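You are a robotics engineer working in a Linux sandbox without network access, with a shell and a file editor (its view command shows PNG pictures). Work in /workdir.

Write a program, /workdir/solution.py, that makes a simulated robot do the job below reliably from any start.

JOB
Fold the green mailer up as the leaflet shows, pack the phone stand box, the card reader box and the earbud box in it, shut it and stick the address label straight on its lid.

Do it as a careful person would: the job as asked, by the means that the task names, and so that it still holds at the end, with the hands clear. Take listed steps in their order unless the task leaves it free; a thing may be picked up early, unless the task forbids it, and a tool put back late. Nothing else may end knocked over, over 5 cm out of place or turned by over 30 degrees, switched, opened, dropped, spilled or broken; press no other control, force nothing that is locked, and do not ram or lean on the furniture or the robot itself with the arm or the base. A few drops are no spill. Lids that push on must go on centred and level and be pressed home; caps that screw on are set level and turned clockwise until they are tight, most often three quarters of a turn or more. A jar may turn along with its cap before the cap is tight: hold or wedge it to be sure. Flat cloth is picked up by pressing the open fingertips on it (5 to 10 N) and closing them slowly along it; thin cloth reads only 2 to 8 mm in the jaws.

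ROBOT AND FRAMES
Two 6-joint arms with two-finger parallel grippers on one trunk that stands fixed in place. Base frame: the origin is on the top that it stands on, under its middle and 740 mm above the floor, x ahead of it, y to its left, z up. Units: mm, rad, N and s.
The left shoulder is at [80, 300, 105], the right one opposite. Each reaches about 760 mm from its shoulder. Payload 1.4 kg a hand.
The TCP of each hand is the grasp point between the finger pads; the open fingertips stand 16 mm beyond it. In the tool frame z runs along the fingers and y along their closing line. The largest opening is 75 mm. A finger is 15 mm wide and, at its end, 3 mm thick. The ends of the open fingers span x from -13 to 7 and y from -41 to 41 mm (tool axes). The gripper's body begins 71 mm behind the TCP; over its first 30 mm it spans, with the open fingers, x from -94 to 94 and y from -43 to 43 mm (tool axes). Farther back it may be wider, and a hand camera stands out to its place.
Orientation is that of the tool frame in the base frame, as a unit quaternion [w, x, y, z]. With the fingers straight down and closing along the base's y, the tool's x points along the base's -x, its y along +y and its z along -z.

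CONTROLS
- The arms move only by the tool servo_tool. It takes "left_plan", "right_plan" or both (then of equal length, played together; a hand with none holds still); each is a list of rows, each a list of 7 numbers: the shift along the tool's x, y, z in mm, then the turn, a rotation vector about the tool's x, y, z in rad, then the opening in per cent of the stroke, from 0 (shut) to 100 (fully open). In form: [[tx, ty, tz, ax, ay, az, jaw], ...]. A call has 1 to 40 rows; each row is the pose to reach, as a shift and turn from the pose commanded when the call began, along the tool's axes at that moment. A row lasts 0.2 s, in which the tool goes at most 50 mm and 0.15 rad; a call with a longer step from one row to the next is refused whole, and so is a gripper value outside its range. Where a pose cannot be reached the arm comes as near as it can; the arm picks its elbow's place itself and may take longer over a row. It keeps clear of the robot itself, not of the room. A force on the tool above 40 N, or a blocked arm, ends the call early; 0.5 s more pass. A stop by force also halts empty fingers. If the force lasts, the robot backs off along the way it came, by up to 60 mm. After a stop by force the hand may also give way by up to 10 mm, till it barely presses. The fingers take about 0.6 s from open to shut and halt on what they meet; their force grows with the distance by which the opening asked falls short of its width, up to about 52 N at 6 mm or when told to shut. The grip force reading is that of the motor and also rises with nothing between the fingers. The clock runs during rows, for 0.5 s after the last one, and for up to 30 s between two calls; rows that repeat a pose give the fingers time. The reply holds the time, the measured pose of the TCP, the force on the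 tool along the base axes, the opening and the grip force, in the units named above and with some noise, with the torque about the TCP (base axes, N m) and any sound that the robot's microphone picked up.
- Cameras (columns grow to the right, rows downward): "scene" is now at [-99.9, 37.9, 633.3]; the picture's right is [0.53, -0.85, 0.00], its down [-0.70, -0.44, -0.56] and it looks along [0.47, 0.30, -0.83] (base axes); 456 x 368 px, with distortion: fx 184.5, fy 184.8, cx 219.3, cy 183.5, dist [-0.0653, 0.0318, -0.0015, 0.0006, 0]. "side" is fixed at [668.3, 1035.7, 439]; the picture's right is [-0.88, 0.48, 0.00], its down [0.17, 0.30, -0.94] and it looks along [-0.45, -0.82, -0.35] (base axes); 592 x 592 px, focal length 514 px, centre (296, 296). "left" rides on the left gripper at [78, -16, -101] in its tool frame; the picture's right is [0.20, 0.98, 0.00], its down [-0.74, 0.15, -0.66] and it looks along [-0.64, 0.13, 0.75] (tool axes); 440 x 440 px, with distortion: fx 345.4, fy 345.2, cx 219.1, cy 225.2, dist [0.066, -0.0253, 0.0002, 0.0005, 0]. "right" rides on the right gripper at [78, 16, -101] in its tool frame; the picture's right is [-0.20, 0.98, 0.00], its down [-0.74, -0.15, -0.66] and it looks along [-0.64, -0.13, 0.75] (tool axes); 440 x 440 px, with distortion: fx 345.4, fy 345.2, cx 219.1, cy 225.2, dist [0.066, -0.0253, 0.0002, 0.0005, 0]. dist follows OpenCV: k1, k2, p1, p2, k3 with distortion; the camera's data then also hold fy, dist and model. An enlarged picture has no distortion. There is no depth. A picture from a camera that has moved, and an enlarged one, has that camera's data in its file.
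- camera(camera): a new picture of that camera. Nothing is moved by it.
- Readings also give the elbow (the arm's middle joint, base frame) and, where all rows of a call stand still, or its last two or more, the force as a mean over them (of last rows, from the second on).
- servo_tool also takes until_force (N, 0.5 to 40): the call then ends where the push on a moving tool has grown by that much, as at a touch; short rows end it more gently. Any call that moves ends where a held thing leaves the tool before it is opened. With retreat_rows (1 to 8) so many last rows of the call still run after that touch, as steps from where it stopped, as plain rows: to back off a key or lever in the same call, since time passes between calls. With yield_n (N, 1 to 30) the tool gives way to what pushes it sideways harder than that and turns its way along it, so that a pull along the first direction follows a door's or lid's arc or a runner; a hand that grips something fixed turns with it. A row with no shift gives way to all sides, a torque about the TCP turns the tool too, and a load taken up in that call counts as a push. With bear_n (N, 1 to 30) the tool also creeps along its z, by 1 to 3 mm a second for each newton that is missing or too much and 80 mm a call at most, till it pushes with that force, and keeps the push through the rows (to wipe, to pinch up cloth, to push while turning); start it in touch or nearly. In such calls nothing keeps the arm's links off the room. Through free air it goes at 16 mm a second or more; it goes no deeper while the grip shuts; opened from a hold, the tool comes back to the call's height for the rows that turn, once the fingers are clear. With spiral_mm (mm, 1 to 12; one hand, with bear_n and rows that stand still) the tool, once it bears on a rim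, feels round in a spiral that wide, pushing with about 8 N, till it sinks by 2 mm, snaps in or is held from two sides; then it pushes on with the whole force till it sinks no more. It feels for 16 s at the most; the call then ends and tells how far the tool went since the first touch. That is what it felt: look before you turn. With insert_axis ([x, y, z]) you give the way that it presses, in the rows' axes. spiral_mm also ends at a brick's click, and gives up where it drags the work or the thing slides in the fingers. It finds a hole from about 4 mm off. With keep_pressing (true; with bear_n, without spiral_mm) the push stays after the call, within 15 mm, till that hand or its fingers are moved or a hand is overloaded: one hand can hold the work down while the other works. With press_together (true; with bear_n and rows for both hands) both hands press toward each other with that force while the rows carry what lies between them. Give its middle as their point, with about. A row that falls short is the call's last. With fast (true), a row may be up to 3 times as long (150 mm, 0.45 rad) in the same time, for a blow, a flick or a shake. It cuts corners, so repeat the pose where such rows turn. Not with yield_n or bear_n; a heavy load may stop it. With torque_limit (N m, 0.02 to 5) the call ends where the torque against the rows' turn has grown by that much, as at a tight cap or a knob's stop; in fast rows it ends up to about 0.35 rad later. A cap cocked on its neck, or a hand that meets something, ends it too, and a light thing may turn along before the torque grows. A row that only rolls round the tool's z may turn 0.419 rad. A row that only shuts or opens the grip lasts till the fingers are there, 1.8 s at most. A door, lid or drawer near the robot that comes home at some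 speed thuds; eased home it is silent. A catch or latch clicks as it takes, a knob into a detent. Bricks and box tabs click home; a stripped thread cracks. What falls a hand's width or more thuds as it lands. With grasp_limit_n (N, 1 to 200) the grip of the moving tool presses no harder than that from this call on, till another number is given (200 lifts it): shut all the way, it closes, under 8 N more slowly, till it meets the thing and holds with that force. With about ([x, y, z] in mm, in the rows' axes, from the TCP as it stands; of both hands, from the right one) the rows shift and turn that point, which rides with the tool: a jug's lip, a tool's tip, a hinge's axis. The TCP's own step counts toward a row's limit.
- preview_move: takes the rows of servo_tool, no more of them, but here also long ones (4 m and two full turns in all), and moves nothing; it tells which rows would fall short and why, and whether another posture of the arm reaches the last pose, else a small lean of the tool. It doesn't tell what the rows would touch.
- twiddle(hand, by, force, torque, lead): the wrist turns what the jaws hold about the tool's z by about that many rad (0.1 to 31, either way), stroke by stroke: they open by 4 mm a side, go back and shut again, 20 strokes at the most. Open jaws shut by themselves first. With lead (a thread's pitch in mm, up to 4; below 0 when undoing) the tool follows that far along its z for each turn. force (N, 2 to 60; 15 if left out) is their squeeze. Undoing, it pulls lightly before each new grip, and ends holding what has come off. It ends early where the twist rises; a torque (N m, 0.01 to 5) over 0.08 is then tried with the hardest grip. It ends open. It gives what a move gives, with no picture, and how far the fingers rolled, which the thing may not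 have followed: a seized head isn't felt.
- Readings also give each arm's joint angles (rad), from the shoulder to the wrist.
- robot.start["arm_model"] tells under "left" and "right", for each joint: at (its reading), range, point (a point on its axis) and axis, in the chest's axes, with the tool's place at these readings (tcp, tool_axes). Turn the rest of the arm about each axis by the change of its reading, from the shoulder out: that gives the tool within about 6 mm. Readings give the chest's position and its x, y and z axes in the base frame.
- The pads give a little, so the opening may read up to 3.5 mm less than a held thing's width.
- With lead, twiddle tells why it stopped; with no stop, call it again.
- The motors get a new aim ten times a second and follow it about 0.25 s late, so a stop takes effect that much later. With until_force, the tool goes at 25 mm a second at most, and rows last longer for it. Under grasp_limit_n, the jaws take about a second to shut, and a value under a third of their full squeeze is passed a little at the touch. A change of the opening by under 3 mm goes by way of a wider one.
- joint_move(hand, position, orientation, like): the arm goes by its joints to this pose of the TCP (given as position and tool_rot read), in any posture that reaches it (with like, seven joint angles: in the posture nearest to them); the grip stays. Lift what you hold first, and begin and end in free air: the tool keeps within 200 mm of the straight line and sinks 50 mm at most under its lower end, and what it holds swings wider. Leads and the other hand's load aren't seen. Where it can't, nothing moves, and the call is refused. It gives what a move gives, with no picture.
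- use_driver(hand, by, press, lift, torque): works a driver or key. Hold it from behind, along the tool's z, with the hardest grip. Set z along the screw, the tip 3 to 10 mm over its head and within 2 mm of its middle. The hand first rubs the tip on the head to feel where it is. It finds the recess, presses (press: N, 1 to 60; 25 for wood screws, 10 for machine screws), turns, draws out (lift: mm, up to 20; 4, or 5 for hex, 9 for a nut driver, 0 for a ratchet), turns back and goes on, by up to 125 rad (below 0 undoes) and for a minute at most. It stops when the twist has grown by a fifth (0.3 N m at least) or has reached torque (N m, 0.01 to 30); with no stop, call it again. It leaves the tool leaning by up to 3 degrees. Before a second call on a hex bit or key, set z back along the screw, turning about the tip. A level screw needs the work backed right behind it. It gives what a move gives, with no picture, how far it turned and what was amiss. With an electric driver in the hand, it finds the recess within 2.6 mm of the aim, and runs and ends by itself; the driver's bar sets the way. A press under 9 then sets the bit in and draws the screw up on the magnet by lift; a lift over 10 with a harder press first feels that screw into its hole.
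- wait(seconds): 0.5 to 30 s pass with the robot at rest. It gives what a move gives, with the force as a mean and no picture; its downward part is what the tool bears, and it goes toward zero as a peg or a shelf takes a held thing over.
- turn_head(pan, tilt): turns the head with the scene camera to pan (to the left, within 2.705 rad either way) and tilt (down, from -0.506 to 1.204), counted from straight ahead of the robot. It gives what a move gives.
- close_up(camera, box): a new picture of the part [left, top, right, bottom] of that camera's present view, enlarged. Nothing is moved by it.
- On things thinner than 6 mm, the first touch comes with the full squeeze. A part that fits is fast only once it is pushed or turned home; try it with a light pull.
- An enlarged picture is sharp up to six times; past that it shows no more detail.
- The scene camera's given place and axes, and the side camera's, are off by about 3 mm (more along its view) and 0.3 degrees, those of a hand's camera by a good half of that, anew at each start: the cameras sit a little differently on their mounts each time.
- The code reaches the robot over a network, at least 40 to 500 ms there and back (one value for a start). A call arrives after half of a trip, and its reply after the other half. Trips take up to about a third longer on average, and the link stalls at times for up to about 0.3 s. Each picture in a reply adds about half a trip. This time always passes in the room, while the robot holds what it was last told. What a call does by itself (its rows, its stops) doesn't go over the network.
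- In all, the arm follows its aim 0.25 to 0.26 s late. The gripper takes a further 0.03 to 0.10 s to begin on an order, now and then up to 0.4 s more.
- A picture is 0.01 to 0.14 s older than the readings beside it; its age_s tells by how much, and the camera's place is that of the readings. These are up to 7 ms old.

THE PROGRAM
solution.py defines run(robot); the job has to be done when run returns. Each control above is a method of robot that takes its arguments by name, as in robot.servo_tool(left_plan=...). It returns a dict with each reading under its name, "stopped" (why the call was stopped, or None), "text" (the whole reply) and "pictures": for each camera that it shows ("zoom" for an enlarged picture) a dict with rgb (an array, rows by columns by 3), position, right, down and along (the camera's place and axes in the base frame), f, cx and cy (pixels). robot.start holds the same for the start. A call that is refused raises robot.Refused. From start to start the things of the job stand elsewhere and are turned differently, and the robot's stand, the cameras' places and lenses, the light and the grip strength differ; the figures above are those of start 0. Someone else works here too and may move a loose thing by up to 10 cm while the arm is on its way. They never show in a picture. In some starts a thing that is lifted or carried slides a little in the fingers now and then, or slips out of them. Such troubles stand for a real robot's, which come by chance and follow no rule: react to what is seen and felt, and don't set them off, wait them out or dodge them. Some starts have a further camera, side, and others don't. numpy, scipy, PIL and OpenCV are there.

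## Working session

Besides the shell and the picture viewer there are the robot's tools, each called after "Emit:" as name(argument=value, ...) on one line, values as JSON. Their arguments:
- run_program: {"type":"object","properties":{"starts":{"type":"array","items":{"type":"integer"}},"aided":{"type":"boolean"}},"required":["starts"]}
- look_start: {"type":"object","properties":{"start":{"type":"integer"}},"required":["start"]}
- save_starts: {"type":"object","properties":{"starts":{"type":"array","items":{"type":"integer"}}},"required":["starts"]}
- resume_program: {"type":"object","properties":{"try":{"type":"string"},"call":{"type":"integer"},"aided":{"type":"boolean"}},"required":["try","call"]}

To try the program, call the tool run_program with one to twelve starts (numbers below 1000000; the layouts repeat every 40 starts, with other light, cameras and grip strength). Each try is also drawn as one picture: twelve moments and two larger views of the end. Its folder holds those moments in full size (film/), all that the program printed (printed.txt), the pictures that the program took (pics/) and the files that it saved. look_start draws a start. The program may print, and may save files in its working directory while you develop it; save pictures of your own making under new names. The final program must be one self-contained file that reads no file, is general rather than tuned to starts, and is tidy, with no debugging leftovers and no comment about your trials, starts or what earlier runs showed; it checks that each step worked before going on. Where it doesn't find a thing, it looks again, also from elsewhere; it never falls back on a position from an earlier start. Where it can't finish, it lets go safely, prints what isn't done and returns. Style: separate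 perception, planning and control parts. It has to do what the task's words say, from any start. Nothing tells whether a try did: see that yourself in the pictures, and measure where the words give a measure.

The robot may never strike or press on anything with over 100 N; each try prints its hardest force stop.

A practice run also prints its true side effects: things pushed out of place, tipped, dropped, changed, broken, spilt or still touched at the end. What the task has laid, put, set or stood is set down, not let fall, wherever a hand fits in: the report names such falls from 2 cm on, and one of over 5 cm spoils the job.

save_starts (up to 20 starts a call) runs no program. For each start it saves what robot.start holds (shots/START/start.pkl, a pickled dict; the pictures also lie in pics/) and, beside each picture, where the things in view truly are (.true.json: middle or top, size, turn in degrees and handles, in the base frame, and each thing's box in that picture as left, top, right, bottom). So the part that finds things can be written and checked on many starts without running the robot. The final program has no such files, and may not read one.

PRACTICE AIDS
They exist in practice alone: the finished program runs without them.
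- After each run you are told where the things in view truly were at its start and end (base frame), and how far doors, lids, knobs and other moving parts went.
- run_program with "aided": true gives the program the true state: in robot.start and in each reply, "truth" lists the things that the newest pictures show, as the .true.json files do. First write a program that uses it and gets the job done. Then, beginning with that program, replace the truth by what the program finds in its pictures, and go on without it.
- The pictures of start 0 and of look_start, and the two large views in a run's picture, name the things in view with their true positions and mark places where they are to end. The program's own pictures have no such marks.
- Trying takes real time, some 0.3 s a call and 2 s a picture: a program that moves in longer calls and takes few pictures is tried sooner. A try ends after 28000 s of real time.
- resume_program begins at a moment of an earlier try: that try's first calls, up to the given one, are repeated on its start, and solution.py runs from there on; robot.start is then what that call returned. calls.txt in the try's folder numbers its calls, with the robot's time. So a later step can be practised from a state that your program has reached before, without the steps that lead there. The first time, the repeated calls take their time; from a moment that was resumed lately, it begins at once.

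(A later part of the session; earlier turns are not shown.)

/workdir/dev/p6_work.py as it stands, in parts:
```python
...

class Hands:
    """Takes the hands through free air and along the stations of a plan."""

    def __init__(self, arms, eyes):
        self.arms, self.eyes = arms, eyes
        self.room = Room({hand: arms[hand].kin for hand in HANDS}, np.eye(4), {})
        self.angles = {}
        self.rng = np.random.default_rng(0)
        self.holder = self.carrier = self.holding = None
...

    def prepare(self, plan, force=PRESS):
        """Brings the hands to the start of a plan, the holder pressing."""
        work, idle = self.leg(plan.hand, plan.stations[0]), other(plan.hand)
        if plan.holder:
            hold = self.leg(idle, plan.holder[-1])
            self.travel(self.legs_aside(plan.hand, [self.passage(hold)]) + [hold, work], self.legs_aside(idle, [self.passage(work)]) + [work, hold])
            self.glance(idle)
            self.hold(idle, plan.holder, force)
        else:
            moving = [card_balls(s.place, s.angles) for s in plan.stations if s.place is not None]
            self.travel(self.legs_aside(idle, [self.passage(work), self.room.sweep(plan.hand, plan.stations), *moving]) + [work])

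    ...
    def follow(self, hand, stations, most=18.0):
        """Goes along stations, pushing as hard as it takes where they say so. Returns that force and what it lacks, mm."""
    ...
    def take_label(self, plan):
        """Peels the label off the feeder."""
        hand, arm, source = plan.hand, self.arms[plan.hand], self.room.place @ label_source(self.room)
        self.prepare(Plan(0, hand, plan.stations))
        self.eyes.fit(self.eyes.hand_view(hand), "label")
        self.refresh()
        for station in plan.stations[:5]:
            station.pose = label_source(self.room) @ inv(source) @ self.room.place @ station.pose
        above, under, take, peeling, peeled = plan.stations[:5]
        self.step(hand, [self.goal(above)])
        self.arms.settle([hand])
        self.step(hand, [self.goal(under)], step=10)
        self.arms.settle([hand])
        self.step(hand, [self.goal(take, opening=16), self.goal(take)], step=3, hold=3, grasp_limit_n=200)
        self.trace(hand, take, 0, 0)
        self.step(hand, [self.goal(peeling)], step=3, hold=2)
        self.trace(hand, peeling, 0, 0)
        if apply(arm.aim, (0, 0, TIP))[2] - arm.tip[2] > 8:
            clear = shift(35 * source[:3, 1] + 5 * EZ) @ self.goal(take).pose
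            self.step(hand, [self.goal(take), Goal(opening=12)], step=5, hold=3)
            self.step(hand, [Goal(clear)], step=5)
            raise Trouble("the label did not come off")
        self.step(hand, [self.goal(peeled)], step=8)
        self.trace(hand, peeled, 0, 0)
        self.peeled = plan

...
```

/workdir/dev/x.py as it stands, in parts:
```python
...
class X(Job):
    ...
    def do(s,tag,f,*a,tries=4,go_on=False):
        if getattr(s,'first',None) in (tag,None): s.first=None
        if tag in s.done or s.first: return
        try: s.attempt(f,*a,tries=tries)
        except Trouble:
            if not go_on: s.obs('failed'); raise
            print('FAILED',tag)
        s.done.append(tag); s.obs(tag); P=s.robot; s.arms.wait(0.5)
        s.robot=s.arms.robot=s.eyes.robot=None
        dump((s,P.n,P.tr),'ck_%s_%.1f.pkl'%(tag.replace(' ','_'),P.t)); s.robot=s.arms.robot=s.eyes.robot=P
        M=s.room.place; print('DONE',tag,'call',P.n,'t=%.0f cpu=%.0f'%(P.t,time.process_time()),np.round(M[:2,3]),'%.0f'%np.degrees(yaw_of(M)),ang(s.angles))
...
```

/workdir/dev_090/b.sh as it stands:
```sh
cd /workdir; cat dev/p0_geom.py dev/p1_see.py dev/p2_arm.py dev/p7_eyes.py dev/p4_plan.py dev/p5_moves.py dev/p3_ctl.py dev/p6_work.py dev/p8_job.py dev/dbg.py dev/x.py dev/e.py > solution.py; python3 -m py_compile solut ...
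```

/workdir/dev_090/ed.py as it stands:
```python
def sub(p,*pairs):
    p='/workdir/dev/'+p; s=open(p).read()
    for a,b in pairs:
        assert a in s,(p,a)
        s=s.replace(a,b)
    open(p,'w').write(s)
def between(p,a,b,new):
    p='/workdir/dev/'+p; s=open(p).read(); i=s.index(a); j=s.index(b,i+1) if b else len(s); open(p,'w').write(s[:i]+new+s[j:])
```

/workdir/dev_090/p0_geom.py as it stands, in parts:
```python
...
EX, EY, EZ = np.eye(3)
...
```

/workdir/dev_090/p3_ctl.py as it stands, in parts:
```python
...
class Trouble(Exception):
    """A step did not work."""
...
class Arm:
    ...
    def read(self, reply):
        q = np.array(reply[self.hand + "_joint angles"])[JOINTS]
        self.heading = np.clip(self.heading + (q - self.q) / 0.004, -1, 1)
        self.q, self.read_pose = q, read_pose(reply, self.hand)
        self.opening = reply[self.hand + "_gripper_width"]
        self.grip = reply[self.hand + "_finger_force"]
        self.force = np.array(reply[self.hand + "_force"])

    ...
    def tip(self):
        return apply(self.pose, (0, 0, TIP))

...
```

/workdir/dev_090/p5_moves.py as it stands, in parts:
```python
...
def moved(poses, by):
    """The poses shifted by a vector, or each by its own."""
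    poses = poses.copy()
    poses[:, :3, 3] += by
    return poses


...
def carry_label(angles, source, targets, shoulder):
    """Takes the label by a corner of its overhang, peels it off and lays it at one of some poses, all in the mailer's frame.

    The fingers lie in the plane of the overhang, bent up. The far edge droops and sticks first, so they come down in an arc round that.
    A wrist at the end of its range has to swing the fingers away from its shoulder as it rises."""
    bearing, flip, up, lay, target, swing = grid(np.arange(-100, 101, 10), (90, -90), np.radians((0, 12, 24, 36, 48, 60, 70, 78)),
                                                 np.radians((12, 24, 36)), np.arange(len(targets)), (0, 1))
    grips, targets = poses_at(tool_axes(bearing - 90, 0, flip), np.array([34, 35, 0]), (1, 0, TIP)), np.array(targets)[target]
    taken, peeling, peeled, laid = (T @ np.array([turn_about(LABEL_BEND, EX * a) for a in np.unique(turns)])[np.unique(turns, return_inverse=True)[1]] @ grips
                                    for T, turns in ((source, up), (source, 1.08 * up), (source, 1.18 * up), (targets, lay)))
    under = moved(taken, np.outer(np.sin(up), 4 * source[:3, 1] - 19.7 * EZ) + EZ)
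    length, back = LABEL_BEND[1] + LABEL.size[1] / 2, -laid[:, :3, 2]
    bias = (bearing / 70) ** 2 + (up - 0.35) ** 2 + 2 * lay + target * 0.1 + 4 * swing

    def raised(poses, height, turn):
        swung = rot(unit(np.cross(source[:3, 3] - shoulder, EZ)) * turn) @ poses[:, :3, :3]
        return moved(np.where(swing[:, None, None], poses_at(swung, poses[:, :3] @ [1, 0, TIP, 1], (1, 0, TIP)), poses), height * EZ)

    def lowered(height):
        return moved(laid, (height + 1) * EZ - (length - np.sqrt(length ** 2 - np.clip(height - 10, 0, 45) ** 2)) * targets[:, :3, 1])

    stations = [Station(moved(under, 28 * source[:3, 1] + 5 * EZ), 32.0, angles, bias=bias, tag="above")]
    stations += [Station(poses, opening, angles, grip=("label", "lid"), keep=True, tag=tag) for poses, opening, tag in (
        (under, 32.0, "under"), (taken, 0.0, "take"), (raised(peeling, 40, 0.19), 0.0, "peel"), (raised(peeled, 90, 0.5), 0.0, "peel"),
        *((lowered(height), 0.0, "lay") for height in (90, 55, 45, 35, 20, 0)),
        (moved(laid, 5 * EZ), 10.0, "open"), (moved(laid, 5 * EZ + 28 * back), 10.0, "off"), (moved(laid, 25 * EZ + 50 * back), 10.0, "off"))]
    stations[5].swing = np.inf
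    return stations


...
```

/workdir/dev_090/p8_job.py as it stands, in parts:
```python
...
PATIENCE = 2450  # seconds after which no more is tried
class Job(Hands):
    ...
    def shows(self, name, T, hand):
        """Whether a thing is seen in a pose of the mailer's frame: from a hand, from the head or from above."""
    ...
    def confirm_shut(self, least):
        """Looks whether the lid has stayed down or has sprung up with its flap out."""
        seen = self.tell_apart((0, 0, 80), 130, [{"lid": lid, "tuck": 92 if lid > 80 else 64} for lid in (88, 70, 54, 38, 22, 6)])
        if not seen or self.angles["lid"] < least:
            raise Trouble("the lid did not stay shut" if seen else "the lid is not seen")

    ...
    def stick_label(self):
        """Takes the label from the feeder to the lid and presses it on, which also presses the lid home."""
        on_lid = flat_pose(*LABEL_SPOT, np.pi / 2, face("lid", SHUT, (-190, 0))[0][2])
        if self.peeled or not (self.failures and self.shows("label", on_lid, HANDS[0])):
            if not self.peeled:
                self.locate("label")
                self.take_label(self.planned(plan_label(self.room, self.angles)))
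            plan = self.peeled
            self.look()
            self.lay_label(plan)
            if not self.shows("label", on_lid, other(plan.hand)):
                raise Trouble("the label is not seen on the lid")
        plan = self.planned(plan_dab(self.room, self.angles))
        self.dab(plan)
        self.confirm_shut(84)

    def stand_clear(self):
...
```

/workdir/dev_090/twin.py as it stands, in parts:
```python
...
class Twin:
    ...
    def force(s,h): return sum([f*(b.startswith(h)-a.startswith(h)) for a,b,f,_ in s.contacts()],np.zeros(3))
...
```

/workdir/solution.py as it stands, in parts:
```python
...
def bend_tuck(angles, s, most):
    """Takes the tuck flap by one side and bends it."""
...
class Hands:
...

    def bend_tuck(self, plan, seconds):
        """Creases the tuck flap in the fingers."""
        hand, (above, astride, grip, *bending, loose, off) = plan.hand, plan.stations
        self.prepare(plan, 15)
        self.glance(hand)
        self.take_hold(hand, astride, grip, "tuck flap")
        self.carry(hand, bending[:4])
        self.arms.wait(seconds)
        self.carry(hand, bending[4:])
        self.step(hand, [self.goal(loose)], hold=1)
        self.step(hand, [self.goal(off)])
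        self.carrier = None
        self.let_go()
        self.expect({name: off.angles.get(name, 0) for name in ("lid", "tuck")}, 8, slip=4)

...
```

```bash
cd /workdir; for s in 121 122 142 161 162 182 41 42 62; do sed -n '/^WAY/,$p' runs/091_start$s/log.txt | tail -n 9 | cut -c1-130; done
```

```text
WAY 121 25
grip in label frame [[0.0, -0.98, 0.21], [0.17, -0.2, -0.96], [30.2, 22.63, 34.51]]
  Q 0 F [-11.   9.  33.] lag [-1. -1. -4.] w 0.0
  Q 12 F [-2.  1. 13.] lag [ 0.  7. -1.] w 0.0
  Q 25 F [  6.  -7. -15.] lag [ 4. 13.  4.] w 0.0
  Q 42 F [  5.  -7. -17.] lag [9. 8. 8.] w 0.0
  Q up F [  5.  -4. -19.] lag [8. 4. 9.] w 0.0
WAY 122 25
grip in label frame [[-0.0, -0.87, 0.5], [0.17, -0.49, -0.85], [30.24, 32.94, 30.56]]
  Q 0 F [ 2. -0. -0.] lag [-1.  1. -2.] w 0.2
  Q 12 F [ 0. -7. -9.] lag [2. 3. 3.] w 0.2
  Q 25 F [  5.  -5. -14.] lag [ 5. -5.  9.] w 0.2
  Q 42 F [  2.  -6. -18.] lag [ 8. -5.  9.] w 0.2
  Q up F [ -0.  -3. -18.] lag [ 9. -8. 11.] w 0.2
WAY 142 25
grip in label frame [[-0.0, -0.87, 0.5], [-0.0, -0.5, -0.87], [32.95, 33.18, 30.92]]
  Q 0 F [-2.  1.  0.] lag [-3. -0. -0.] w 0.1
  Q 12 F [ 4. -9. -8.] lag [-1. -1.  4.] w 0.1
  Q 25 F [  5.  -8. -17.] lag [ 1. -5.  7.] w 0.1
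  Q 42 F [  4.  -9. -17.] lag [ 1. -6.  8.] w 0.1
  Q up F [  1.  -4. -17.] lag [  3. -10.  10.] w 0.1
WAY 161 130
grip in label frame [[0.0, -0.94, 0.34], [0.17, -0.34, -0.93], [30.57, 26.93, 33.16]]
  Q 0 F [-3.  1. -0.] lag [-3. -1. -0.] w 0.1
  Q 12 F [  2.   4. -12.] lag [-3. -6.  4.] w 0.1
  Q 25 F [  3.   3. -12.] lag [-3. -6.  4.] w 0.1
  Q 42 F [  1.   1. -14.] lag [-2. -5.  4.] w 0.1
  Q up F [ 1. -0. -3.] lag [ 6.  4. -1.] w 0.1
WAY 162 130
grip in label frame [[-0.0, -0.87, 0.5], [0.17, -0.49, -0.85], [30.24, 32.94, 30.56]]
  Q 0 F [-3.  1. -0.] lag [-1. -1. -1.] w 0.3
  Q 12 F [  6.   0. -13.] lag [-0. -7.  6.] w 0.3
  Q 25 F [  2.   1. -14.] lag [ 0. -8.  6.] w 0.3
  Q 42 F [  3.   1. -14.] lag [ 0. -7.  7.] w 0.3
  Q up F [  2.  -3. -20.] lag [ 4. -5.  9.] w 0.3
WAY 182 130
grip in label frame [[-0.0, -0.87, 0.5], [-0.0, -0.5, -0.87], [33.07, 33.27, 30.92]]
  Q 0 F [1. 1. 1.] lag [-2. -1. -1.] w 0.0
  Q 12 F [  0.   1. -10.] lag [-1. -8.  7.] w 0.0
  Q 25 F [  2.  -1. -15.] lag [-0. -9.  8.] w 0.0
  Q 42 F [ -1.  -0. -15.] lag [ -1. -11.   9.] w 0.0
  Q up F [  3.  -4. -19.] lag [ 4. -8.  9.] w 0.0
WAY 41 90
grip in label frame [[0.0, -0.94, 0.34], [0.17, -0.34, -0.93], [30.24, 27.25, 33.16]]
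  Q 0 F [-1.  1.  0.] lag [ 1. -0. -0.] w 0.0
  Q 12 F [  7.  -5. -16.] lag [6. 0. 4.] w 0.0
  Q 25 F [ 0. -1. -3.] lag [ 1.  4. -1.] w 0.0
  Q 42 F [ 0.  1. -1.] lag [8. 6. 1.] w 0.0
  Q up F [ 4. -1. -3.] lag [8. 6. 0.] w 0.0
WAY 42 90
grip in label frame [[0.0, -0.87, 0.5], [0.17, -0.49, -0.85], [30.31, 32.75, 30.56]]
  Q 0 F [-3.  2.  1.] lag [-1. -1.  0.] w 0.1
  Q 12 F [  4.  -6. -18.] lag [ 2. -1.  6.] w 0.1
  Q 25 F [  1.  -5. -20.] lag [ 5. -0.  8.] w 0.1
  Q 42 F [  2.  -5. -19.] lag [ 7. -3.  9.] w 0.1
  Q up F [ -0.  -3. -22.] lag [10. -6. 12.] w 0.1
WAY 62 90
grip in label frame [[0.0, -0.87, 0.5], [0.0, -0.5, -0.87], [33.08, 33.05, 30.92]]
  Q 0 F [ 3. -1. -1.] lag [-3. -1. -1.] w 0.1
  Q 12 F [  5.  -6. -17.] lag [ 1. -3.  5.] w 0.1
  Q 25 F [  0.  -5. -19.] lag [ 2. -5.  8.] w 0.1
  Q 42 F [ -0.  -3. -19.] lag [ 4. -7.  9.] w 0.1
  Q up F [  2.  -5. -20.] lag [  6. -11.  11.] w 0.1
```

```bash
cd /workdir; python3 - <<'E'
import cv2,numpy as np
rows=[]
for s,names in ((62,('z_0','z_12','h_0','h_42')),(41,('z_0','z_12','z_25','h_25')),(42,('z_0','z_42','h_0','h_42'))):
    ims=[]
    for n in names:
        im=cv2.resize(cv2.imread(f'runs/091_start{s}/{n}.png'),(420,420)); cv2.putText(im,f'{s} {n}',(3,14),0,.5,(0,255,255),1); ims.append(im)
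    rows.append(np.hstack(ims))
cv2.imwrite('m.png',np.vstack(rows))
E
nproc
```

```text
2
```

View /workdir/m.png

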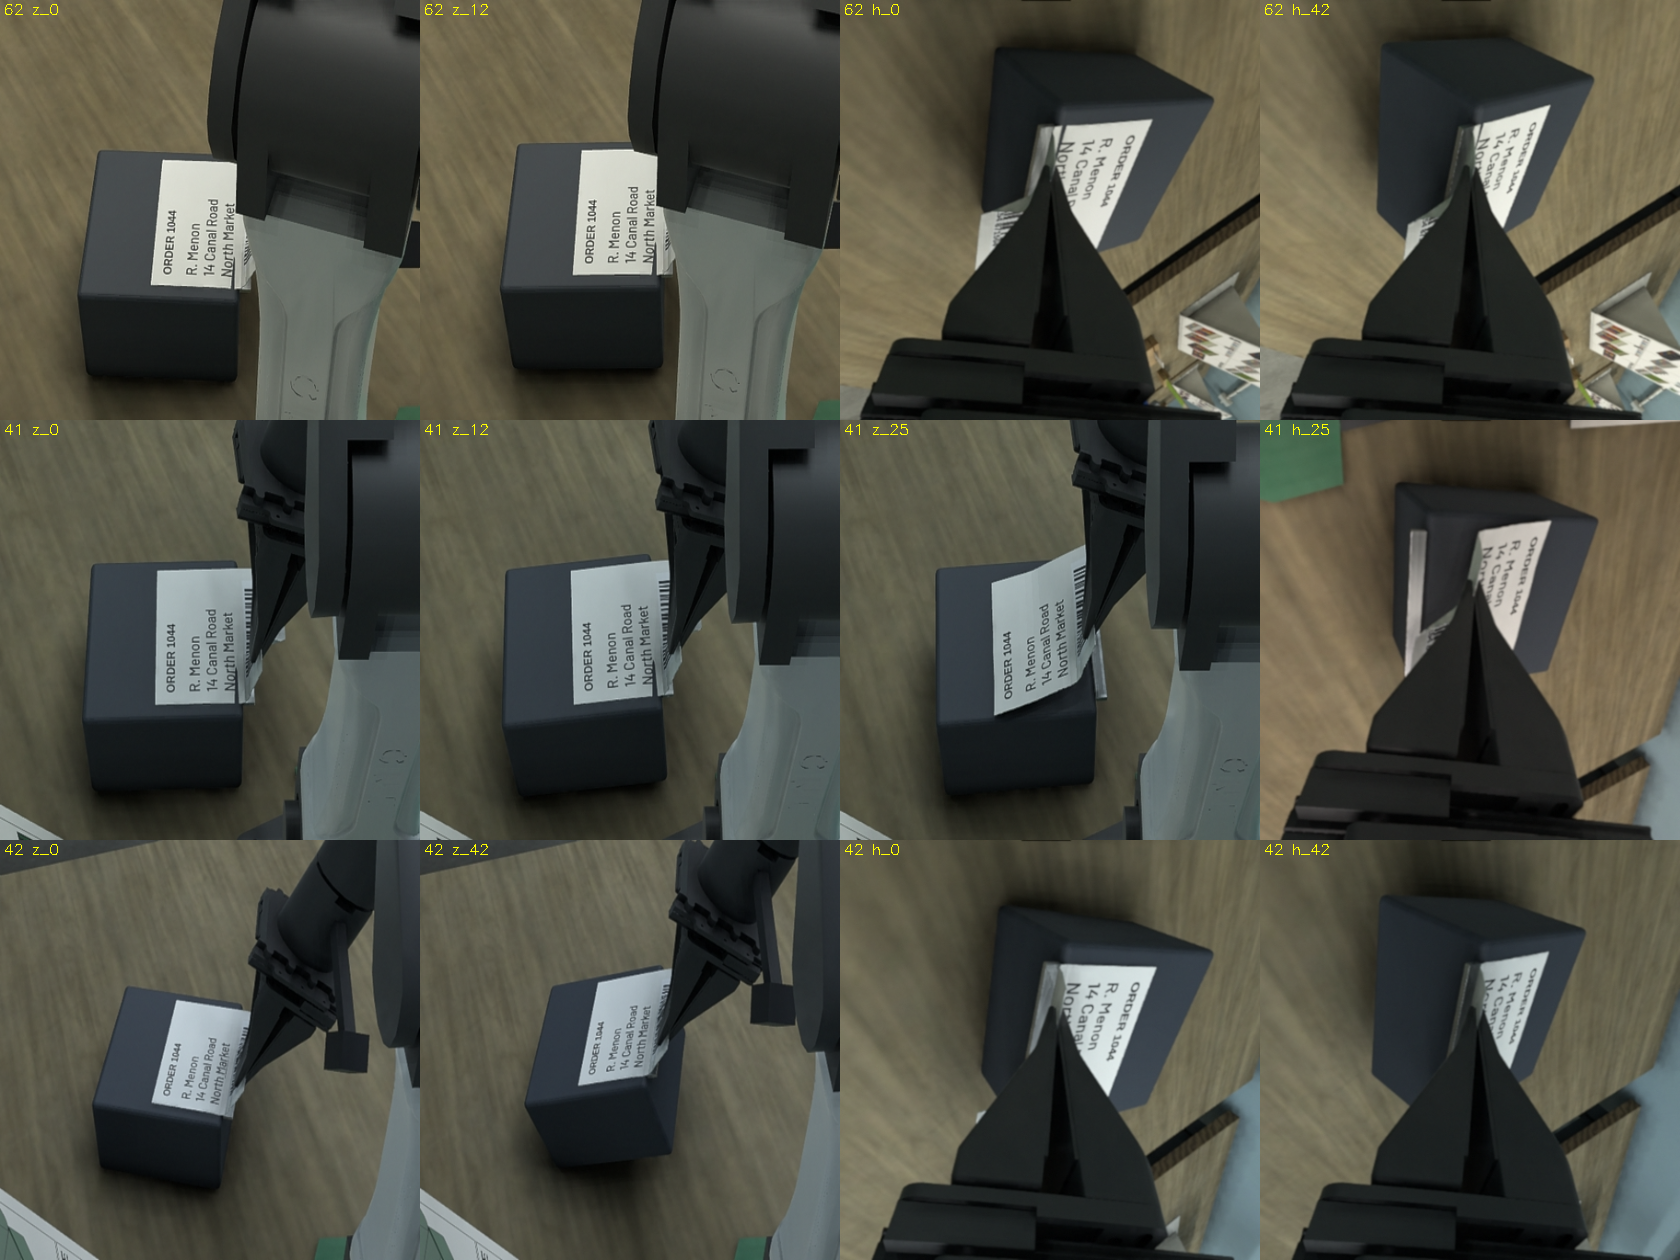

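```bash
cd /workdir/dev; cat > mk.py <<'E'
import re
parts='p0_geom p1_see p2_arm p7_eyes p4_plan p5_moves p3_ctl p6_work p8_job'.split()
s='\n\n\n'.join(open(f'/workdir/dev/{p}.py').read().strip('\n') for p in parts)+'\n'
s=re.sub(r'    def trace\(self.*\n.*\n\n','',s)
s=re.sub(r'(?m)^ *self\.trace\(.*\n','',s)
s=re.sub(r'(?m)^ *(if why: print\(|self\.stuck, self\.trail|print\(.*REGAIN).*\n','',s)
open('/workdir/final.py','w').write(s)
E
python3 mk.py; cd ..; python3 -m py_compile final.py; python3 -m pyflakes final.py 2>&1 | head; grep -n "print(\|trace\|stuck\|trail\|open(\|truth\|lag\b" final.py | cut -c1-170; wc -l final.py; sed -n '1,/def locate/p' dev/p8_job.py | sed -n '1,75p'; grep -n "def confirm_shut" -A12 dev/p8_job.py; grep -n "def rows\|def move" -A14 dev/p3_ctl.py | head -60
```

```text
python3.13: No module named pyflakes
1419:        trail, which, total, q = [], None, None, None
1442:            trail.append((which, None if origin is None else origin[best]))
1444:        for station, (which, origin) in zip(stations[::-1], trail[::-1]):
2736:        arm, effort, lag = self.arms[hand], 0.0, 0.0
2750:                lag = (apply(goal.pose, station.spot) - apply(arm.pose, station.spot)) @ push
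2751:                if abs(lag) > 1:
2752:                    effort = np.clip(effort + 0.9 * lag / max(push @ arm.softness(station.spot) @ push, 0.8), 0, most)
2753:                if abs(lag) < (1.5 if station is stations[-1] else 6):
2755:        return effort, lag
2940:        effort, lag = self.follow(plan.hand, plan.stations[1:])
3130:                print(f"{step.__name__}: {trouble}")
3522:        print("Not done:", ", ".join(stages))
3524:        print("The mailer is folded, packed, shut and labelled.")
3524 final.py


# ----------------------------------------------------------------------------
# The job, step by step
# ----------------------------------------------------------------------------

SCAN = ((-350, 300), (200, 500), (450, 0), (200, -500), (-350, -300))  # points that the head turns to, to see all round
EAR_IN, SIDE_UP = 62, 32  # how many degrees an ear and an outer wall must keep for the roll
LOCKED = {"outer": (88.5, 90.5), "top": (78, 94), "inner": (85, 101), "front ear": (88, 91), "back ear": (88, 91)}  # angles of a locked side
PATIENCE = 2450  # seconds after which no more is tried


class Job(Hands):

    def __init__(self, robot):
        arms = Arms(robot)
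        super().__init__(arms, Eyes(arms))
        self.loose = ["label", *ITEMS]

    def attempt(self, step, *args, tries=8):
        """Runs a step; after trouble it frees the hands, looks again and starts the step anew."""
        self.room.caution, self.room.barred = 0, []
        for self.failures in range(tries):
            if self.arms.clock > PATIENCE:
                break
            try:
                if self.failures and "mailer" in self.eyes.belief:
                    self.look_round()
                return step(*args)
            except (Trouble, self.arms.robot.Refused, ValueError, IndexError) as trouble:
                print(f"{step.__name__}: {trouble}")
                self.come_free()
                self.room.caution = min(self.room.caution + 7, 10) if "would meet" in str(trouble) else self.room.caution / 2
        raise Trouble(f"{step.__name__} failed")

    def look(self, hand=None, worked=()):
        """Looks at the mailer from a hand and from the head, and from elsewhere till the creases worked on have been seen."""
        eyes = self.eyes
        if hand:
            eyes.track(eyes.hand_view(hand), worked)
        eyes.track(eyes.head_view(apply(eyes.place, (-50, 0, 40)), 230), [name for name in worked if eyes.doubt(name) > 3.5])
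        self.refresh()
        for name in list(worked) * 2:
            poses, part = panel_poses(self.room.place, self.angles), list(PANELS).index(name)
            aim = apply(poses[name], (*PANELS[name].outline.mean(0), 0))
            if eyes.doubt(name) > 3.5 and self.go_to_see(hand, aim, lambda eye: np.sum(CARD_SHAPE.edges(poses, eye)[0] == part)):
                eyes.track(eyes.hand_view(hand), [name])
                self.refresh()

    def go_to_see(self, hand, aim, shown_from):
        """Points a hand's camera at an aim, from a place nearby that shows at least ten of the points wanted."""
        arm = self.arms[hand]
        q = lookouts(self.room, self.angles, hand, arm.mount, [aim], (200, 330), self.rng, [self.balls(other(hand))])
        way = np.linalg.norm(q - arm.true_q, axis=1)
        q, way = q[np.argsort(way)[:15]], np.sort(way)[:15]
        shown = np.array([shown_from((T @ arm.mount)[:3, 3]) for T in arm.kin.forward(q)])
        orders = [[(hand, q[i], arm.jaw)] for i in np.argsort(12 * way - np.minimum(shown, 25))[:3] if shown[i] >= 10]
        return self.try_travel(*orders)

    def bent(self, name):
        """How far a panel is folded; an inner wall is so by two creases."""
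        return self.angles[name] + self.angles.get(name.replace("inner", "top"), 0) * ("inner" in name)

    def confirm(self, hand, least):
        """Looks whether some creases have kept at least so many degrees."""
        self.look(hand, list(least))
        for name, angle in least.items():
            if self.eyes.doubt(name) > 7.5 and self.failures < 3:
                raise Trouble(f"the {name} panel is not seen")
            if self.bent(name) < angle:
                raise Trouble(f"the {name} panel did not stay folded")

    def unblock(self, point, radius):
        """Takes the arms out of the head's sight of a ball."""
        for hand in HANDS:
365:    def confirm_shut(self, least):
366-        """Looks whether the lid has stayed down or has sprung up with its flap out."""
367-        seen = self.tell_apart((0, 0, 80), 130, [{"lid": lid, "tuck": 92 if lid > 80 else 64} for lid in (88, 70, 54, 38, 22, 6)])
368-        if not seen or self.angles["lid"] < least:
369-            raise Trouble("the lid did not stay shut" if seen else "the lid is not seen")
370-
371-    def shut_lid(self):
372-        if self.angles["lid"] >= 78:
373-            return self.confirm_shut(78)
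374-        self.locate("label")
375-        plan = self.arranged(LID_PLACES + EAR_PLACES, plan_finish)
376-        self.eyes.limits.pop("lid", None)
377-        self.tuck_in(plan, 12)
132:    def move(self, paths, step=30.0, turn=0.12, hold=0, **options):
133-        """Runs paths {hand: [Goal, ...]} side by side in straight pieces. Returns None, or why the move ended early."""
134-        stops = {}
135-        for hand, path in paths.items():
136-            arm = self.arm[hand]
137-            stops[hand] = [(arm.aim, arm.give, arm.jaw)]
138-            for goal in path:
139-                T, _, jaw = stops[hand][-1]
140-                T = T if goal.pose is None else goal.pose
141-                give = arm.kin.yielding(arm.kin.inverse(T), goal.force, goal.spot)
142-                stops[hand].append((T, give, jaw if goal.opening is None else goal.opening))
143-        rows = {hand: [] for hand in paths}
144-        for i in range(1, max(len(s) for s in stops.values())):
145-            ends = {hand: (s[min(i, len(s)) - 1], s[min(i, len(s) - 1)]) for hand, s in stops.items()}
146-            gaps = [gap(a[0], b[0]) for a, b in ends.values()]
```

```bash
cd /workdir/dev; cat > e1.py <<'E'
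from ed import *
sub('p5_moves.py',("- 19.7 * EZ) + EZ)\n","- 19.7 * EZ) + EZ)\n    taken = moved(taken, np.outer(7.5 * np.sin(up) ** 2, EZ))  # steep fingers would push the bend down at the feeder's bar\n"))
sub('p6_work.py',("- arm.tip[2] > 8:","- arm.tip[2] > 8 or arm.force[2] < -13:"),("effort, lag = self.follow(plan.hand, plan.stations[1:])","effort = self.follow(plan.hand, plan.stations[1:])[0]"))
s=open('p6_work.py').read()
i=s.index('    def prepare('); j=s.index('\n',i)+1
if s[j:].lstrip().startswith('"""'): j=s.index('"""\n',s.index('"""',j)+3)+4
s=s[:j]+'        if self.arms.clock > PATIENCE:\n            raise Trouble("the job takes too long")\n'+s[j:]
i=s.index('class Hands')
s=s[:i].rstrip('\n')+('\n\n' if s[:i].rstrip('\n').endswith('---') else '\n')+'PATIENCE = 2320  # seconds after which no new move is begun\n\n\n'+s[i:]
open('p6_work.py','w').write(s)
sub('p8_job.py',("PATIENCE = 2450  # seconds after which no more is tried\n",""),("            if self.arms.clock > PATIENCE:","            if self.failures and self.arms.clock > PATIENCE:"),
 ("        self.confirm_shut(84)\n",'        if not self.shows("label", on_lid, plan.hand):\n            raise Trouble("the label did not stay on the shut lid")\n'),
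 ("    except Trouble:\n        print(\"Not done","    except (Trouble, robot.Refused):\n        print(\"Not done"))
E
python3 e1.py; python3 mk.py; cd ..; cat > dev/lint.py <<'E'
import ast,builtins,re
s=open('/workdir/final.py').read(); t=ast.parse(s); N=list(ast.walk(t))
defs={n.name for n in N if isinstance(n,(ast.FunctionDef,ast.ClassDef))}
st={n.id for n in N if isinstance(n,ast.Name) and not isinstance(n.ctx,ast.Load)}|{n.arg for n in N if isinstance(n,ast.arg)}|{(n.asname or n.name) for n in N if isinstance(n,ast.alias)}|defs|set(dir(builtins))|{n.name for n in N if isinstance(n,ast.ExceptHandler)}
ld={n.id for n in N if isinstance(n,ast.Name) and isinstance(n.ctx,ast.Load)}; at={n.attr for n in N if isinstance(n,ast.Attribute) and isinstance(n.ctx,ast.Load)}
print('undefined',ld-st)
sa={n.attr for n in N if isinstance(n,ast.Attribute) and not isinstance(n.ctx,ast.Load)}
print('attrs',{n.attr for n in N if isinstance(n,ast.Attribute) and isinstance(n.value,ast.Name) and n.value.id=='self'}-sa-st)
top={x.id for n in t.body if isinstance(n,ast.Assign) for x in ast.walk(n.targets[0]) if isinstance(x,ast.Name)}|{(a.asname or a.name) for n in t.body if isinstance(n,(ast.Import,ast.ImportFrom)) for a in n.names}
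print('unused',{d for d in defs|top if not d.startswith('__')}-ld-at,'unread attrs',sa-at)
for f in N:
    if isinstance(f,ast.FunctionDef):
        m=[n for n in ast.walk(f) if isinstance(n,ast.Name)]
        u={n.id for n in m if isinstance(n.ctx,ast.Store)}-{n.id for n in m if isinstance(n.ctx,ast.Load)}-{'_'}
        if u: print(f.name,[(n.id,s.split('\n')[n.lineno-1].strip()[:120]) for n in m if n.id in u])
E
python3 dev/lint.py; head -n 16 final.py; grep -n "self.follow(.*\[0\]\|= self.follow" final.py; grep -n "^class X" -A22 dev/x.py | cut -c1-150
```

```text
undefined set()
attrs set()
unused {'run', 'bearing_of'} unread attrs set()
take_wall [('above', 'hand, (above, astride, grip) = plan.hand, plan.stations[:3]')]
bend_tuck [('above', 'hand, (above, astride, grip, *bending, loose, off) = plan.hand, plan.stations')]
dab [('above', 'hand, (above, *spots) = plan.hand, plan.stations')]
import copy
import heapq
import itertools
import math
import re

import cv2
import numpy as np
from scipy.spatial.transform import Rotation

HANDS = ("left", "right")
EX, EY, EZ = np.eye(3)
IDENTITY = np.eye(4)


# ----------------------------------------------------------------------------
2944:        effort = self.follow(plan.hand, plan.stations[1:])[0]
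26:class XE(Eyes):
27-    TRUE=True; LOG=False
28-    def truth_angles(s): R=s.robot; return {n:R.tr[t]['now'] for n,t in TN.items() if t in R.last}
29-    def track(s,view,worked=()):
30-        R=s.robot; ta=s.truth_angles(); before=copy.deepcopy(s.belief)
31-        if 'TW' in globals():
32-            M=TW.body('floor'); s.expect(TW.angles(),0.7,place=flat_pose(*M[:2,3],yaw_of(M))@shift(TW.P.get('off',(0,0,0)))); s.belief.blur('mailer
33-        t=time.time(); ok=Eyes.track(s,view,worked); met=s.belief.met; o=''; A=s.angles
34-        if 'green mailer' in R.last:
35-            m=R.tr['green mailer']; o='err %s %.1f t%.0f'%(np.round(s.place[:2,3]-m['centre'][:2]).astype(int),wrap(np.degrees(yaw_of(s.place))-m['
36-        off={n:a for n,a in ta.items() if abs(A[n]-a)>6 and n[:3]!='top'}
37-        s.k=getattr(s,'k',0)+1; s.off={**{n:a for n,a in getattr(s,'off',{}).items() if n not in ta},**off}
38-        print('   see%d'%s.k,view.source,ok,'%d/%d'%(met.sum(),len(met)),o,'%.1fs'%(time.time()-t),*['%s=%.0f~%.0f(%.0f)'%(n.replace(' ear','e'),A[
39-        v=copy.copy(view); v.eye=None; v.known={}; v.smooth=v.shares=None
40-        dump((v,before['mailer'],before.spread('mailer'),s.belief['mailer'],ta,ok,R.truth),'v%03d.pkl'%s.k)
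41-        return ok
42-def fix(c):
43-    for d in (c.room.things,c.room.fixtures):
44-        for v in d.values(): Solid.__init__(v,v.pose,v.outline,v.low,v.high)
45-    c.room.__dict__.setdefault('filled',0); c.room.caution=0; c.room.barred=[]; c.failures=0; return c
46-def adapt(c):
47-    c.arms.__dict__.setdefault('clock',0); c.eyes.__dict__.setdefault('limits',{}); [c.arms[h].__dict__.setdefault('adrift',True) for h in HANDS]
48-    c.arms.__dict__.setdefault('clicks',0); c.__dict__.setdefault('peeled',None)
--
51:class X(Job):
52-    @staticmethod
53-    def get(robot,verbose=1):
54-        P=Proxy(robot)
55-        if 'arm_model' in robot.start and robot.start.get('time_s',0)<2:
56-            c=X.__new__(X); A=Arms(P); Hands.__init__(c,A,XE(A)); c.loose=['label',*ITEMS]; c.done=[]; c.home=None; c.snapping=False; c.n=0; c.side
57-        else:
58-            t0=robot.start['time_s']; print('t0',t0)
59-            for f in sorted(glob.glob('/workdir/runs/*/ck_*.pkl'),key=lambda f:(abs(float(f.split('_')[-1][:-4])-t0)//3,-int(f.split('/')[3][:3])))
60-                c,P.n,P.tr=undump(f); e=max(np.abs(c.arms[h].q-np.array(robot.start[h+'_joint angles'])[JOINTS]).max() for h in HANDS)
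61-                if e<.02: break
62-            else: raise Exception('no checkpoint')
63-            print('resumed',f); adapt(c)
64-        if 'TW' in globals():
65-            M=TW.body('floor'); c.eyes.belief.put('mailer',np.r_[M[:2,3],yaw_of(M),np.zeros(len(CARD_SHAPE.creases))],np.full(3+len(CARD_SHAPE.crea
66-            for h in HANDS: c.eyes.belief.put(h,0*Kinematics.SPREAD,Kinematics.SPREAD*.01)
67-            for n in TW.loose:
68-                if n in ITEMS and np.linalg.norm(TW.body(n)[:2,3]-M[:2,3])<30: c.room.filled=54; c.loose.remove(n)
69-                elif n in ITEMS: B=TW.body(n); c.eyes.belief.put(n,[*B[:2,3],yaw_of(B)],[1,1,.01])
70-            c.eyes.recall(c.eyes.belief); c.refresh(); X.look_round=X.look; c.first=os.environ['FROM']; c.side=None
71-        fix(c)
72-        c.robot=c.arms.robot=c.eyes.robot=P; c.verbose=verbose; c.room.__dict__.setdefault('filled',0); c.__dict__.setdefault('loose',['label',*ITE
73-    def do(s,tag,f,*a,tries=4,go_on=False):
```

```bash
cd /workdir; python3 - <<'E'
import re
s=open('final.py').read()
s,n=re.subn(r'(?ms)^def bearing_of\(.*?\n\n\n','',s); assert n==1
for a,b in (('hand, (above, astride, grip) = plan.hand','hand, (_, astride, grip) = plan.hand'),('hand, (above, *spots) = plan.hand','hand, (_, *spots) = plan.hand'),
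 ('effort = self.follow(plan.hand, plan.stations[1:])[0]','effort = self.follow(plan.hand, plan.stations[1:])'),('return effort, lag','return effort'),('arm, effort, lag = self.arms[hand], 0.0, 0.0','arm, effort = self.arms[hand], 0.0')):
    assert s.count(a)==1,a; s=s.replace(a,b)
i=s.index('    def bend_tuck(self'); s=s[:i]+s[i:].replace('(above, astride, grip, *bending, loose, off)','(_, astride, grip, *bending, loose, off)',1)
if not s.startswith('"""'): s='"""Folds the mailer up, packs the three boxes in it, shuts it and sticks the address label on its lid."""\n'+s
open('final.py','w').write(s)
E
python3 dev/lint.py; python3 -c "import final; print('import ok')"; cp final.py solution.py; sed -n 73,80p dev/x.py | cut -c1-140
```

```text
undefined set()
attrs set()
unused {'run'} unread attrs set()
import ok
    def do(s,tag,f,*a,tries=4,go_on=False):
        if getattr(s,'first',None) in (tag,None): s.first=None
        if tag in s.done or s.first: return
        try: s.attempt(f,*a,tries=tries)
        except Trouble:
            if not go_on: s.obs('failed'); raise
            print('FAILED',tag)
        s.done.append(tag); s.obs(tag); P=s.robot; s.arms.wait(0.5)
```

Emit:
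run_program(starts=[200,201,202,203,204,205,206,207,208,209], aided=false)

```text
start 200: the program ran to its end; ended at 962 s after 433 calls; force stops 0; side effects: none; picture: runs/092_start200/film.png
truly, at the start (base frame, mm): green mailer middle [305.0, 333.0, 2.0], turned 73.0 degrees; phone stand box middle [251.0, -45.0, 9.0], turned 80.0 degrees; green mailer inside top [301.0, 335.0, 3.0], turned 73.0 degrees; card reader box middle [118.0, 27.0, 9.0], turned 21.0 degrees; earbud box middle [341.0, -77.0, 10.0], turned 153.0 degrees; address label middle [181.0, 617.0, 75.0], turned 76.0 degrees; green mailer front wall middle [394.0, 306.0, 2.0], turned to 0.0 degrees (shut 90.0, open 0.0); green mailer left front ear middle [356.0, 184.0, 2.0], turned to -0.0 degrees (shut 90.0, open 0.0); green mailer right front ear middle [431.0, 428.0, 2.0], turned to -0.0 degrees (shut 90.0, open 0.0); green mailer left outer wall middle [265.0, 203.0, 2.0], turned to 0.0 degrees (shut 90.0, open 0.0); green mailer right outer wall middle [345.0, 463.0, 2.0], turned to 0.0 degrees (shut 90.0, open 0.0); green mailer left wall top middle [254.0, 169.0, 2.0], turned to 0.0 degrees (shut 90.0, open 0.0); green mailer back wall middle [215.0, 361.0, 2.0], turned to -0.0 degrees (shut 90.0, open 0.0); green mailer right wall top middle [355.0, 498.0, 2.0], turned to 0.0 degrees (shut 90.0, open 0.0); green mailer left inner wall middle [244.0, 135.0, 2.0], turned to 0.0 degrees (shut 90.0, open 0.0); green mailer left back ear middle [179.0, 239.0, 2.0], turned to 0.0 degrees (shut 90.0, open 0.0)
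truly, at the end (base frame, mm): green mailer middle [311.0, -1.0, 2.0], turned 91.0 degrees; phone stand box middle [327.0, 649.0, 9.0], turned 135.0 degrees; green mailer inside top [307.0, -2.0, 3.0], turned 91.0 degrees; card reader box middle [404.0, -329.0, 9.0], turned 40.0 degrees; earbud box middle [404.0, 746.0, 10.0], turned -135.0 degrees; address label middle [181.0, 617.0, 75.0], turned 76.0 degrees; green mailer tuck flap middle [207.0, -4.0, 211.0], turned to 0.1 degrees (shut 90.0, open 0.0); green mailer right lid wing middle [222.0, 113.0, 125.0], turned to 0.2 degrees (shut 90.0, open 0.0); green mailer lid middle [224.0, -3.0, 124.0], turned to 0.4 degrees (shut 90.0, open 0.0); green mailer right front ear middle [345.0, 112.0, 33.0], turned to 62.1 degrees (shut 90.0, open 0.0); green mailer left lid wing middle [227.0, -120.0, 125.0], turned to 0.4 degrees (shut 90.0, open 0.0); green mailer front wall middle [372.0, 0.0, 34.0], turned to 90.4 degrees (shut 90.0, open 0.0); green mailer back wall middle [243.0, -3.0, 34.0], turned to 78.5 degrees (shut 90.0, open 0.0); green mailer right back ear middle [234.0, 124.0, 31.0], turned to -13.1 degrees (shut 90.0, open 0.0); green mailer right outer wall middle [307.0, 135.0, 2.0], turned to 0.1 degrees (shut 90.0, open 0.0); green mailer left front ear middle [348.0, -110.0, 33.0], turned to 69.5 degrees (shut 90.0, open 0.0)
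truly, parts that move: green mailer front wall turns from 90 (shut) to 0 (open) degrees: 0 at the start, 0 to 152.5 on the way, 90.4 at the end; green mailer left front ear turns from 90 (shut) to 0 (open) degrees: -0 at the start, -45.6 to 128.4 on the way, 69.5 at the end; green mailer right front ear turns from 90 (shut) to 0 (open) degrees: -0 at the start, -45.6 to 129.8 on the way, 62.1 at the end; green mailer left outer wall turns from 90 (shut) to 0 (open) degrees: 0 at the start, -0.3 to 1.7 on the way, 0.3 at the end; green mailer right outer wall turns from 90 (shut) to 0 (open) degrees: 0 at the start, -0.1 to 0.7 on the way, 0.1 at the end; green mailer left wall top turns from 90 (shut) to 0 (open) degrees: 0 at the start, -0.2 to 3.9 on the way, 0.6 at the end; green mailer back wall turns from 90 (shut) to 0 (open) degrees: -0 at the start, -0.1 to 147.4 on the way, 78.5 at the end; green mailer right wall top turns from 90 (shut) to 0 (open) degrees: 0 at the start, -0.5 to 4.9 on the way, 0.2 at the end
stand_back: the back panel is not seen
turn_ear: the front ear+ panel did not stay folded
turn_ear: the front ear+ panel did not stay folded
turn_ear: no way to do it was found
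turn_ear: no way to do it was found
turn_ear: no way to do it was found
turn_ear: no way to do it was found
turn_ear: no way to do it was found
turn_ear: no way to do it was found
Not done: folding the mailer up, packing the boxes, shutting the lid, sticking the label on, taking the hands clear

start 201: the program ran to its end; ended at 1910 s after 870 calls; force stops 0; side effects: none; picture: runs/092_start201/film.png
truly, at the start (base frame, mm): green mailer middle [309.0, 278.0, 2.0], turned 90.0 degrees; phone stand box middle [315.0, -124.0, 9.0], turned -80.0 degrees; green mailer inside top [305.0, 278.0, 3.0], turned 90.0 degrees; card reader box middle [234.0, -48.0, 9.0], turned -116.0 degrees; earbud box middle [400.0, -55.0, 10.0], turned 57.0 degrees; address label middle [56.0, 488.0, 75.0], turned 68.0 degrees; green mailer front wall middle [403.0, 279.0, 2.0], turned to 0.0 degrees (shut 90.0, open 0.0); green mailer right front ear middle [401.0, 406.0, 2.0], turned to -0.0 degrees (shut 90.0, open 0.0); green mailer left front ear middle [402.0, 151.0, 2.0], turned to -0.0 degrees (shut 90.0, open 0.0); green mailer right outer wall middle [308.0, 414.0, 2.0], turned to 0.0 degrees (shut 90.0, open 0.0); green mailer left outer wall middle [310.0, 142.0, 2.0], turned to 0.0 degrees (shut 90.0, open 0.0); green mailer right wall top middle [308.0, 450.0, 2.0], turned to 0.0 degrees (shut 90.0, open 0.0); green mailer back wall middle [215.0, 277.0, 2.0], turned to -0.0 degrees (shut 90.0, open 0.0); green mailer left wall top middle [310.0, 106.0, 2.0], turned to 0.0 degrees (shut 90.0, open 0.0); green mailer right inner wall middle [308.0, 485.0, 2.0], turned to 0.0 degrees (shut 90.0, open 0.0); green mailer right back ear middle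 [216.0, 405.0, 2.0], turned to 0.0 degrees (shut 90.0, open 0.0)
truly, at the end (base frame, mm): green mailer middle [319.0, 21.0, 2.0], turned 70.0 degrees; phone stand box middle [329.0, 18.0, 12.0], turned 70.0 degrees; green mailer inside top [315.0, 22.0, 3.0], turned 70.0 degrees; card reader box middle [328.0, 13.0, 29.0], turned 70.0 degrees; earbud box middle [331.0, 15.0, 47.0], turned 159.0 degrees; address label middle [336.0, 41.0, 66.0], turned -103.0 degrees; green mailer right wall top middle [352.0, 115.0, 67.0], turned to 80.3 degrees (shut 90.0, open 0.0); green mailer lid middle [318.0, 21.0, 64.0], turned to 91.0 degrees (shut 90.0, open 0.0); green mailer right lid wing middle [348.0, 104.0, 40.0], turned to 98.3 degrees (shut 90.0, open 0.0); green mailer right inner wall middle [351.0, 112.0, 36.0], turned to 98.9 degrees (shut 90.0, open 0.0); green mailer right outer wall middle [353.0, 118.0, 34.0], turned to 89.7 degrees (shut 90.0, open 0.0); green mailer right back ear middle [321.0, 126.0, 32.0], turned to 89.6 degrees (shut 90.0, open 0.0); green mailer right front ear middle [385.0, 104.0, 33.0], turned to 89.5 degrees (shut 90.0, open 0.0); green mailer back wall middle [261.0, 41.0, 34.0], turned to 91.2 degrees (shut 90.0, open 0.0); green mailer front wall middle [377.0, 0.0, 34.0], turned to 89.1 degrees (shut 90.0, open 0.0); green mailer tuck flap middle [374.0, 1.0, 33.0], turned to 88.6 degrees (shut 90.0, open 0.0)
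truly, parts that move: green mailer front wall turns from 90 (shut) to 0 (open) degrees: 0 at the start, 0 to 152.9 on the way, 89.1 at the end; green mailer right front ear turns from 90 (shut) to 0 (open) degrees: -0 at the start, -46.8 to 139.4 on the way, 89.5 at the end; green mailer left front ear turns from 90 (shut) to 0 (open) degrees: -0 at the start, -46.8 to 139.1 on the way, 89.5 at the end; green mailer right outer wall turns from 90 (shut) to 0 (open) degrees: 0 at the start, -0.7 to 90.4 on the way, 89.7 at the end; green mailer left outer wall turns from 90 (shut) to 0 (open) degrees: 0 at the start, -0.1 to 90.4 on the way, 89.6 at the end; green mailer right wall top turns from 90 (shut) to 0 (open) degrees: 0 at the start, -1.4 to 81.2 on the way, 80.3 at the end; green mailer back wall turns from 90 (shut) to 0 (open) degrees: -0 at the start, -0.1 to 147.8 on the way, 91.2 at the end; green mailer left wall top turns from 90 (shut) to 0 (open) degrees: 0 at the start, -1.1 to 95 on the way, 90.6 at the end
lift: the front panel did not stay folded
stand_back: right hand out of reach, approached as far as the arm can: row 13 (row 13: the arm would meet the other arm; short by 10.0 mm and 0.017 rad)
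lock_side: the front wall was not gripped
The mailer is folded, packed, shut and labelled.

start 202: the program ran to its end; ended at 2231 s after 949 calls; force stops 0; side effects: none; picture: runs/092_start202/film.png
truly, at the start (base frame, mm): green mailer middle [241.0, 241.0, 2.0], turned 75.0 degrees; phone stand box middle [167.0, -166.0, 9.0], turned -65.0 degrees; green mailer inside top [237.0, 242.0, 3.0], turned 75.0 degrees; card reader box middle [320.0, -130.0, 9.0], turned -102.0 degrees; earbud box middle [287.0, -17.0, 10.0], turned -89.0 degrees; address label middle [13.0, 563.0, 75.0], turned 64.0 degrees; green mailer right front ear middle [363.0, 341.0, 2.0], turned to -0.0 degrees (shut 90.0, open 0.0); green mailer front wall middle [332.0, 217.0, 2.0], turned to 0.0 degrees (shut 90.0, open 0.0); green mailer right outer wall middle [276.0, 372.0, 2.0], turned to 0.0 degrees (shut 90.0, open 0.0); green mailer right wall top middle [285.0, 407.0, 2.0], turned to 0.0 degrees (shut 90.0, open 0.0); green mailer right inner wall middle [294.0, 441.0, 2.0], turned to 0.0 degrees (shut 90.0, open 0.0); green mailer left front ear middle [298.0, 94.0, 2.0], turned to -0.0 degrees (shut 90.0, open 0.0); green mailer right back ear middle [184.0, 388.0, 2.0], turned to 0.0 degrees (shut 90.0, open 0.0); green mailer back wall middle [150.0, 265.0, 2.0], turned to -0.0 degrees (shut 90.0, open 0.0); green mailer left outer wall middle [206.0, 109.0, 2.0], turned to 0.0 degrees (shut 90.0, open 0.0); green mailer left wall top middle [197.0, 75.0, 2.0], turned to 0.0 degrees (shut 90.0, open 0.0)
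truly, at the end (base frame, mm): green mailer middle [286.0, -105.0, 2.0], turned 91.0 degrees; phone stand box middle [295.0, -108.0, 12.0], turned -88.0 degrees; green mailer inside top [282.0, -105.0, 3.0], turned 91.0 degrees; earbud box middle [292.0, -106.0, 47.0], turned -179.0 degrees; address label middle [291.0, -84.0, 66.0], turned -86.0 degrees; green mailer right front ear middle [318.0, -4.0, 33.0], turned to 89.5 degrees (shut 90.0, open 0.0); green mailer right wall top middle [284.0, -5.0, 67.0], turned to 89.0 degrees (shut 90.0, open 0.0); green mailer right outer wall middle [284.0, -2.0, 34.0], turned to 89.6 degrees (shut 90.0, open 0.0); green mailer right inner wall middle [284.0, -9.0, 35.0], turned to 90.4 degrees (shut 90.0, open 0.0); green mailer right lid wing middle [284.0, -16.0, 40.0], turned to 98.0 degrees (shut 90.0, open 0.0); green mailer right back ear middle [250.0, -6.0, 32.0], turned to 89.6 degrees (shut 90.0, open 0.0); green mailer front wall middle [348.0, -103.0, 34.0], turned to 89.1 degrees (shut 90.0, open 0.0); green mailer tuck flap middle [345.0, -104.0, 33.0], turned to 88.6 degrees (shut 90.0, open 0.0); green mailer lid middle [286.0, -105.0, 64.0], turned to 91.0 degrees (shut 90.0, open 0.0); green mailer left wall top middle [289.0, -205.0, 67.0], turned to 78.9 degrees (shut 90.0, open 0.0); green mailer back wall middle [225.0, -107.0, 34.0], turned to 91.2 degrees (shut 90.0, open 0.0)
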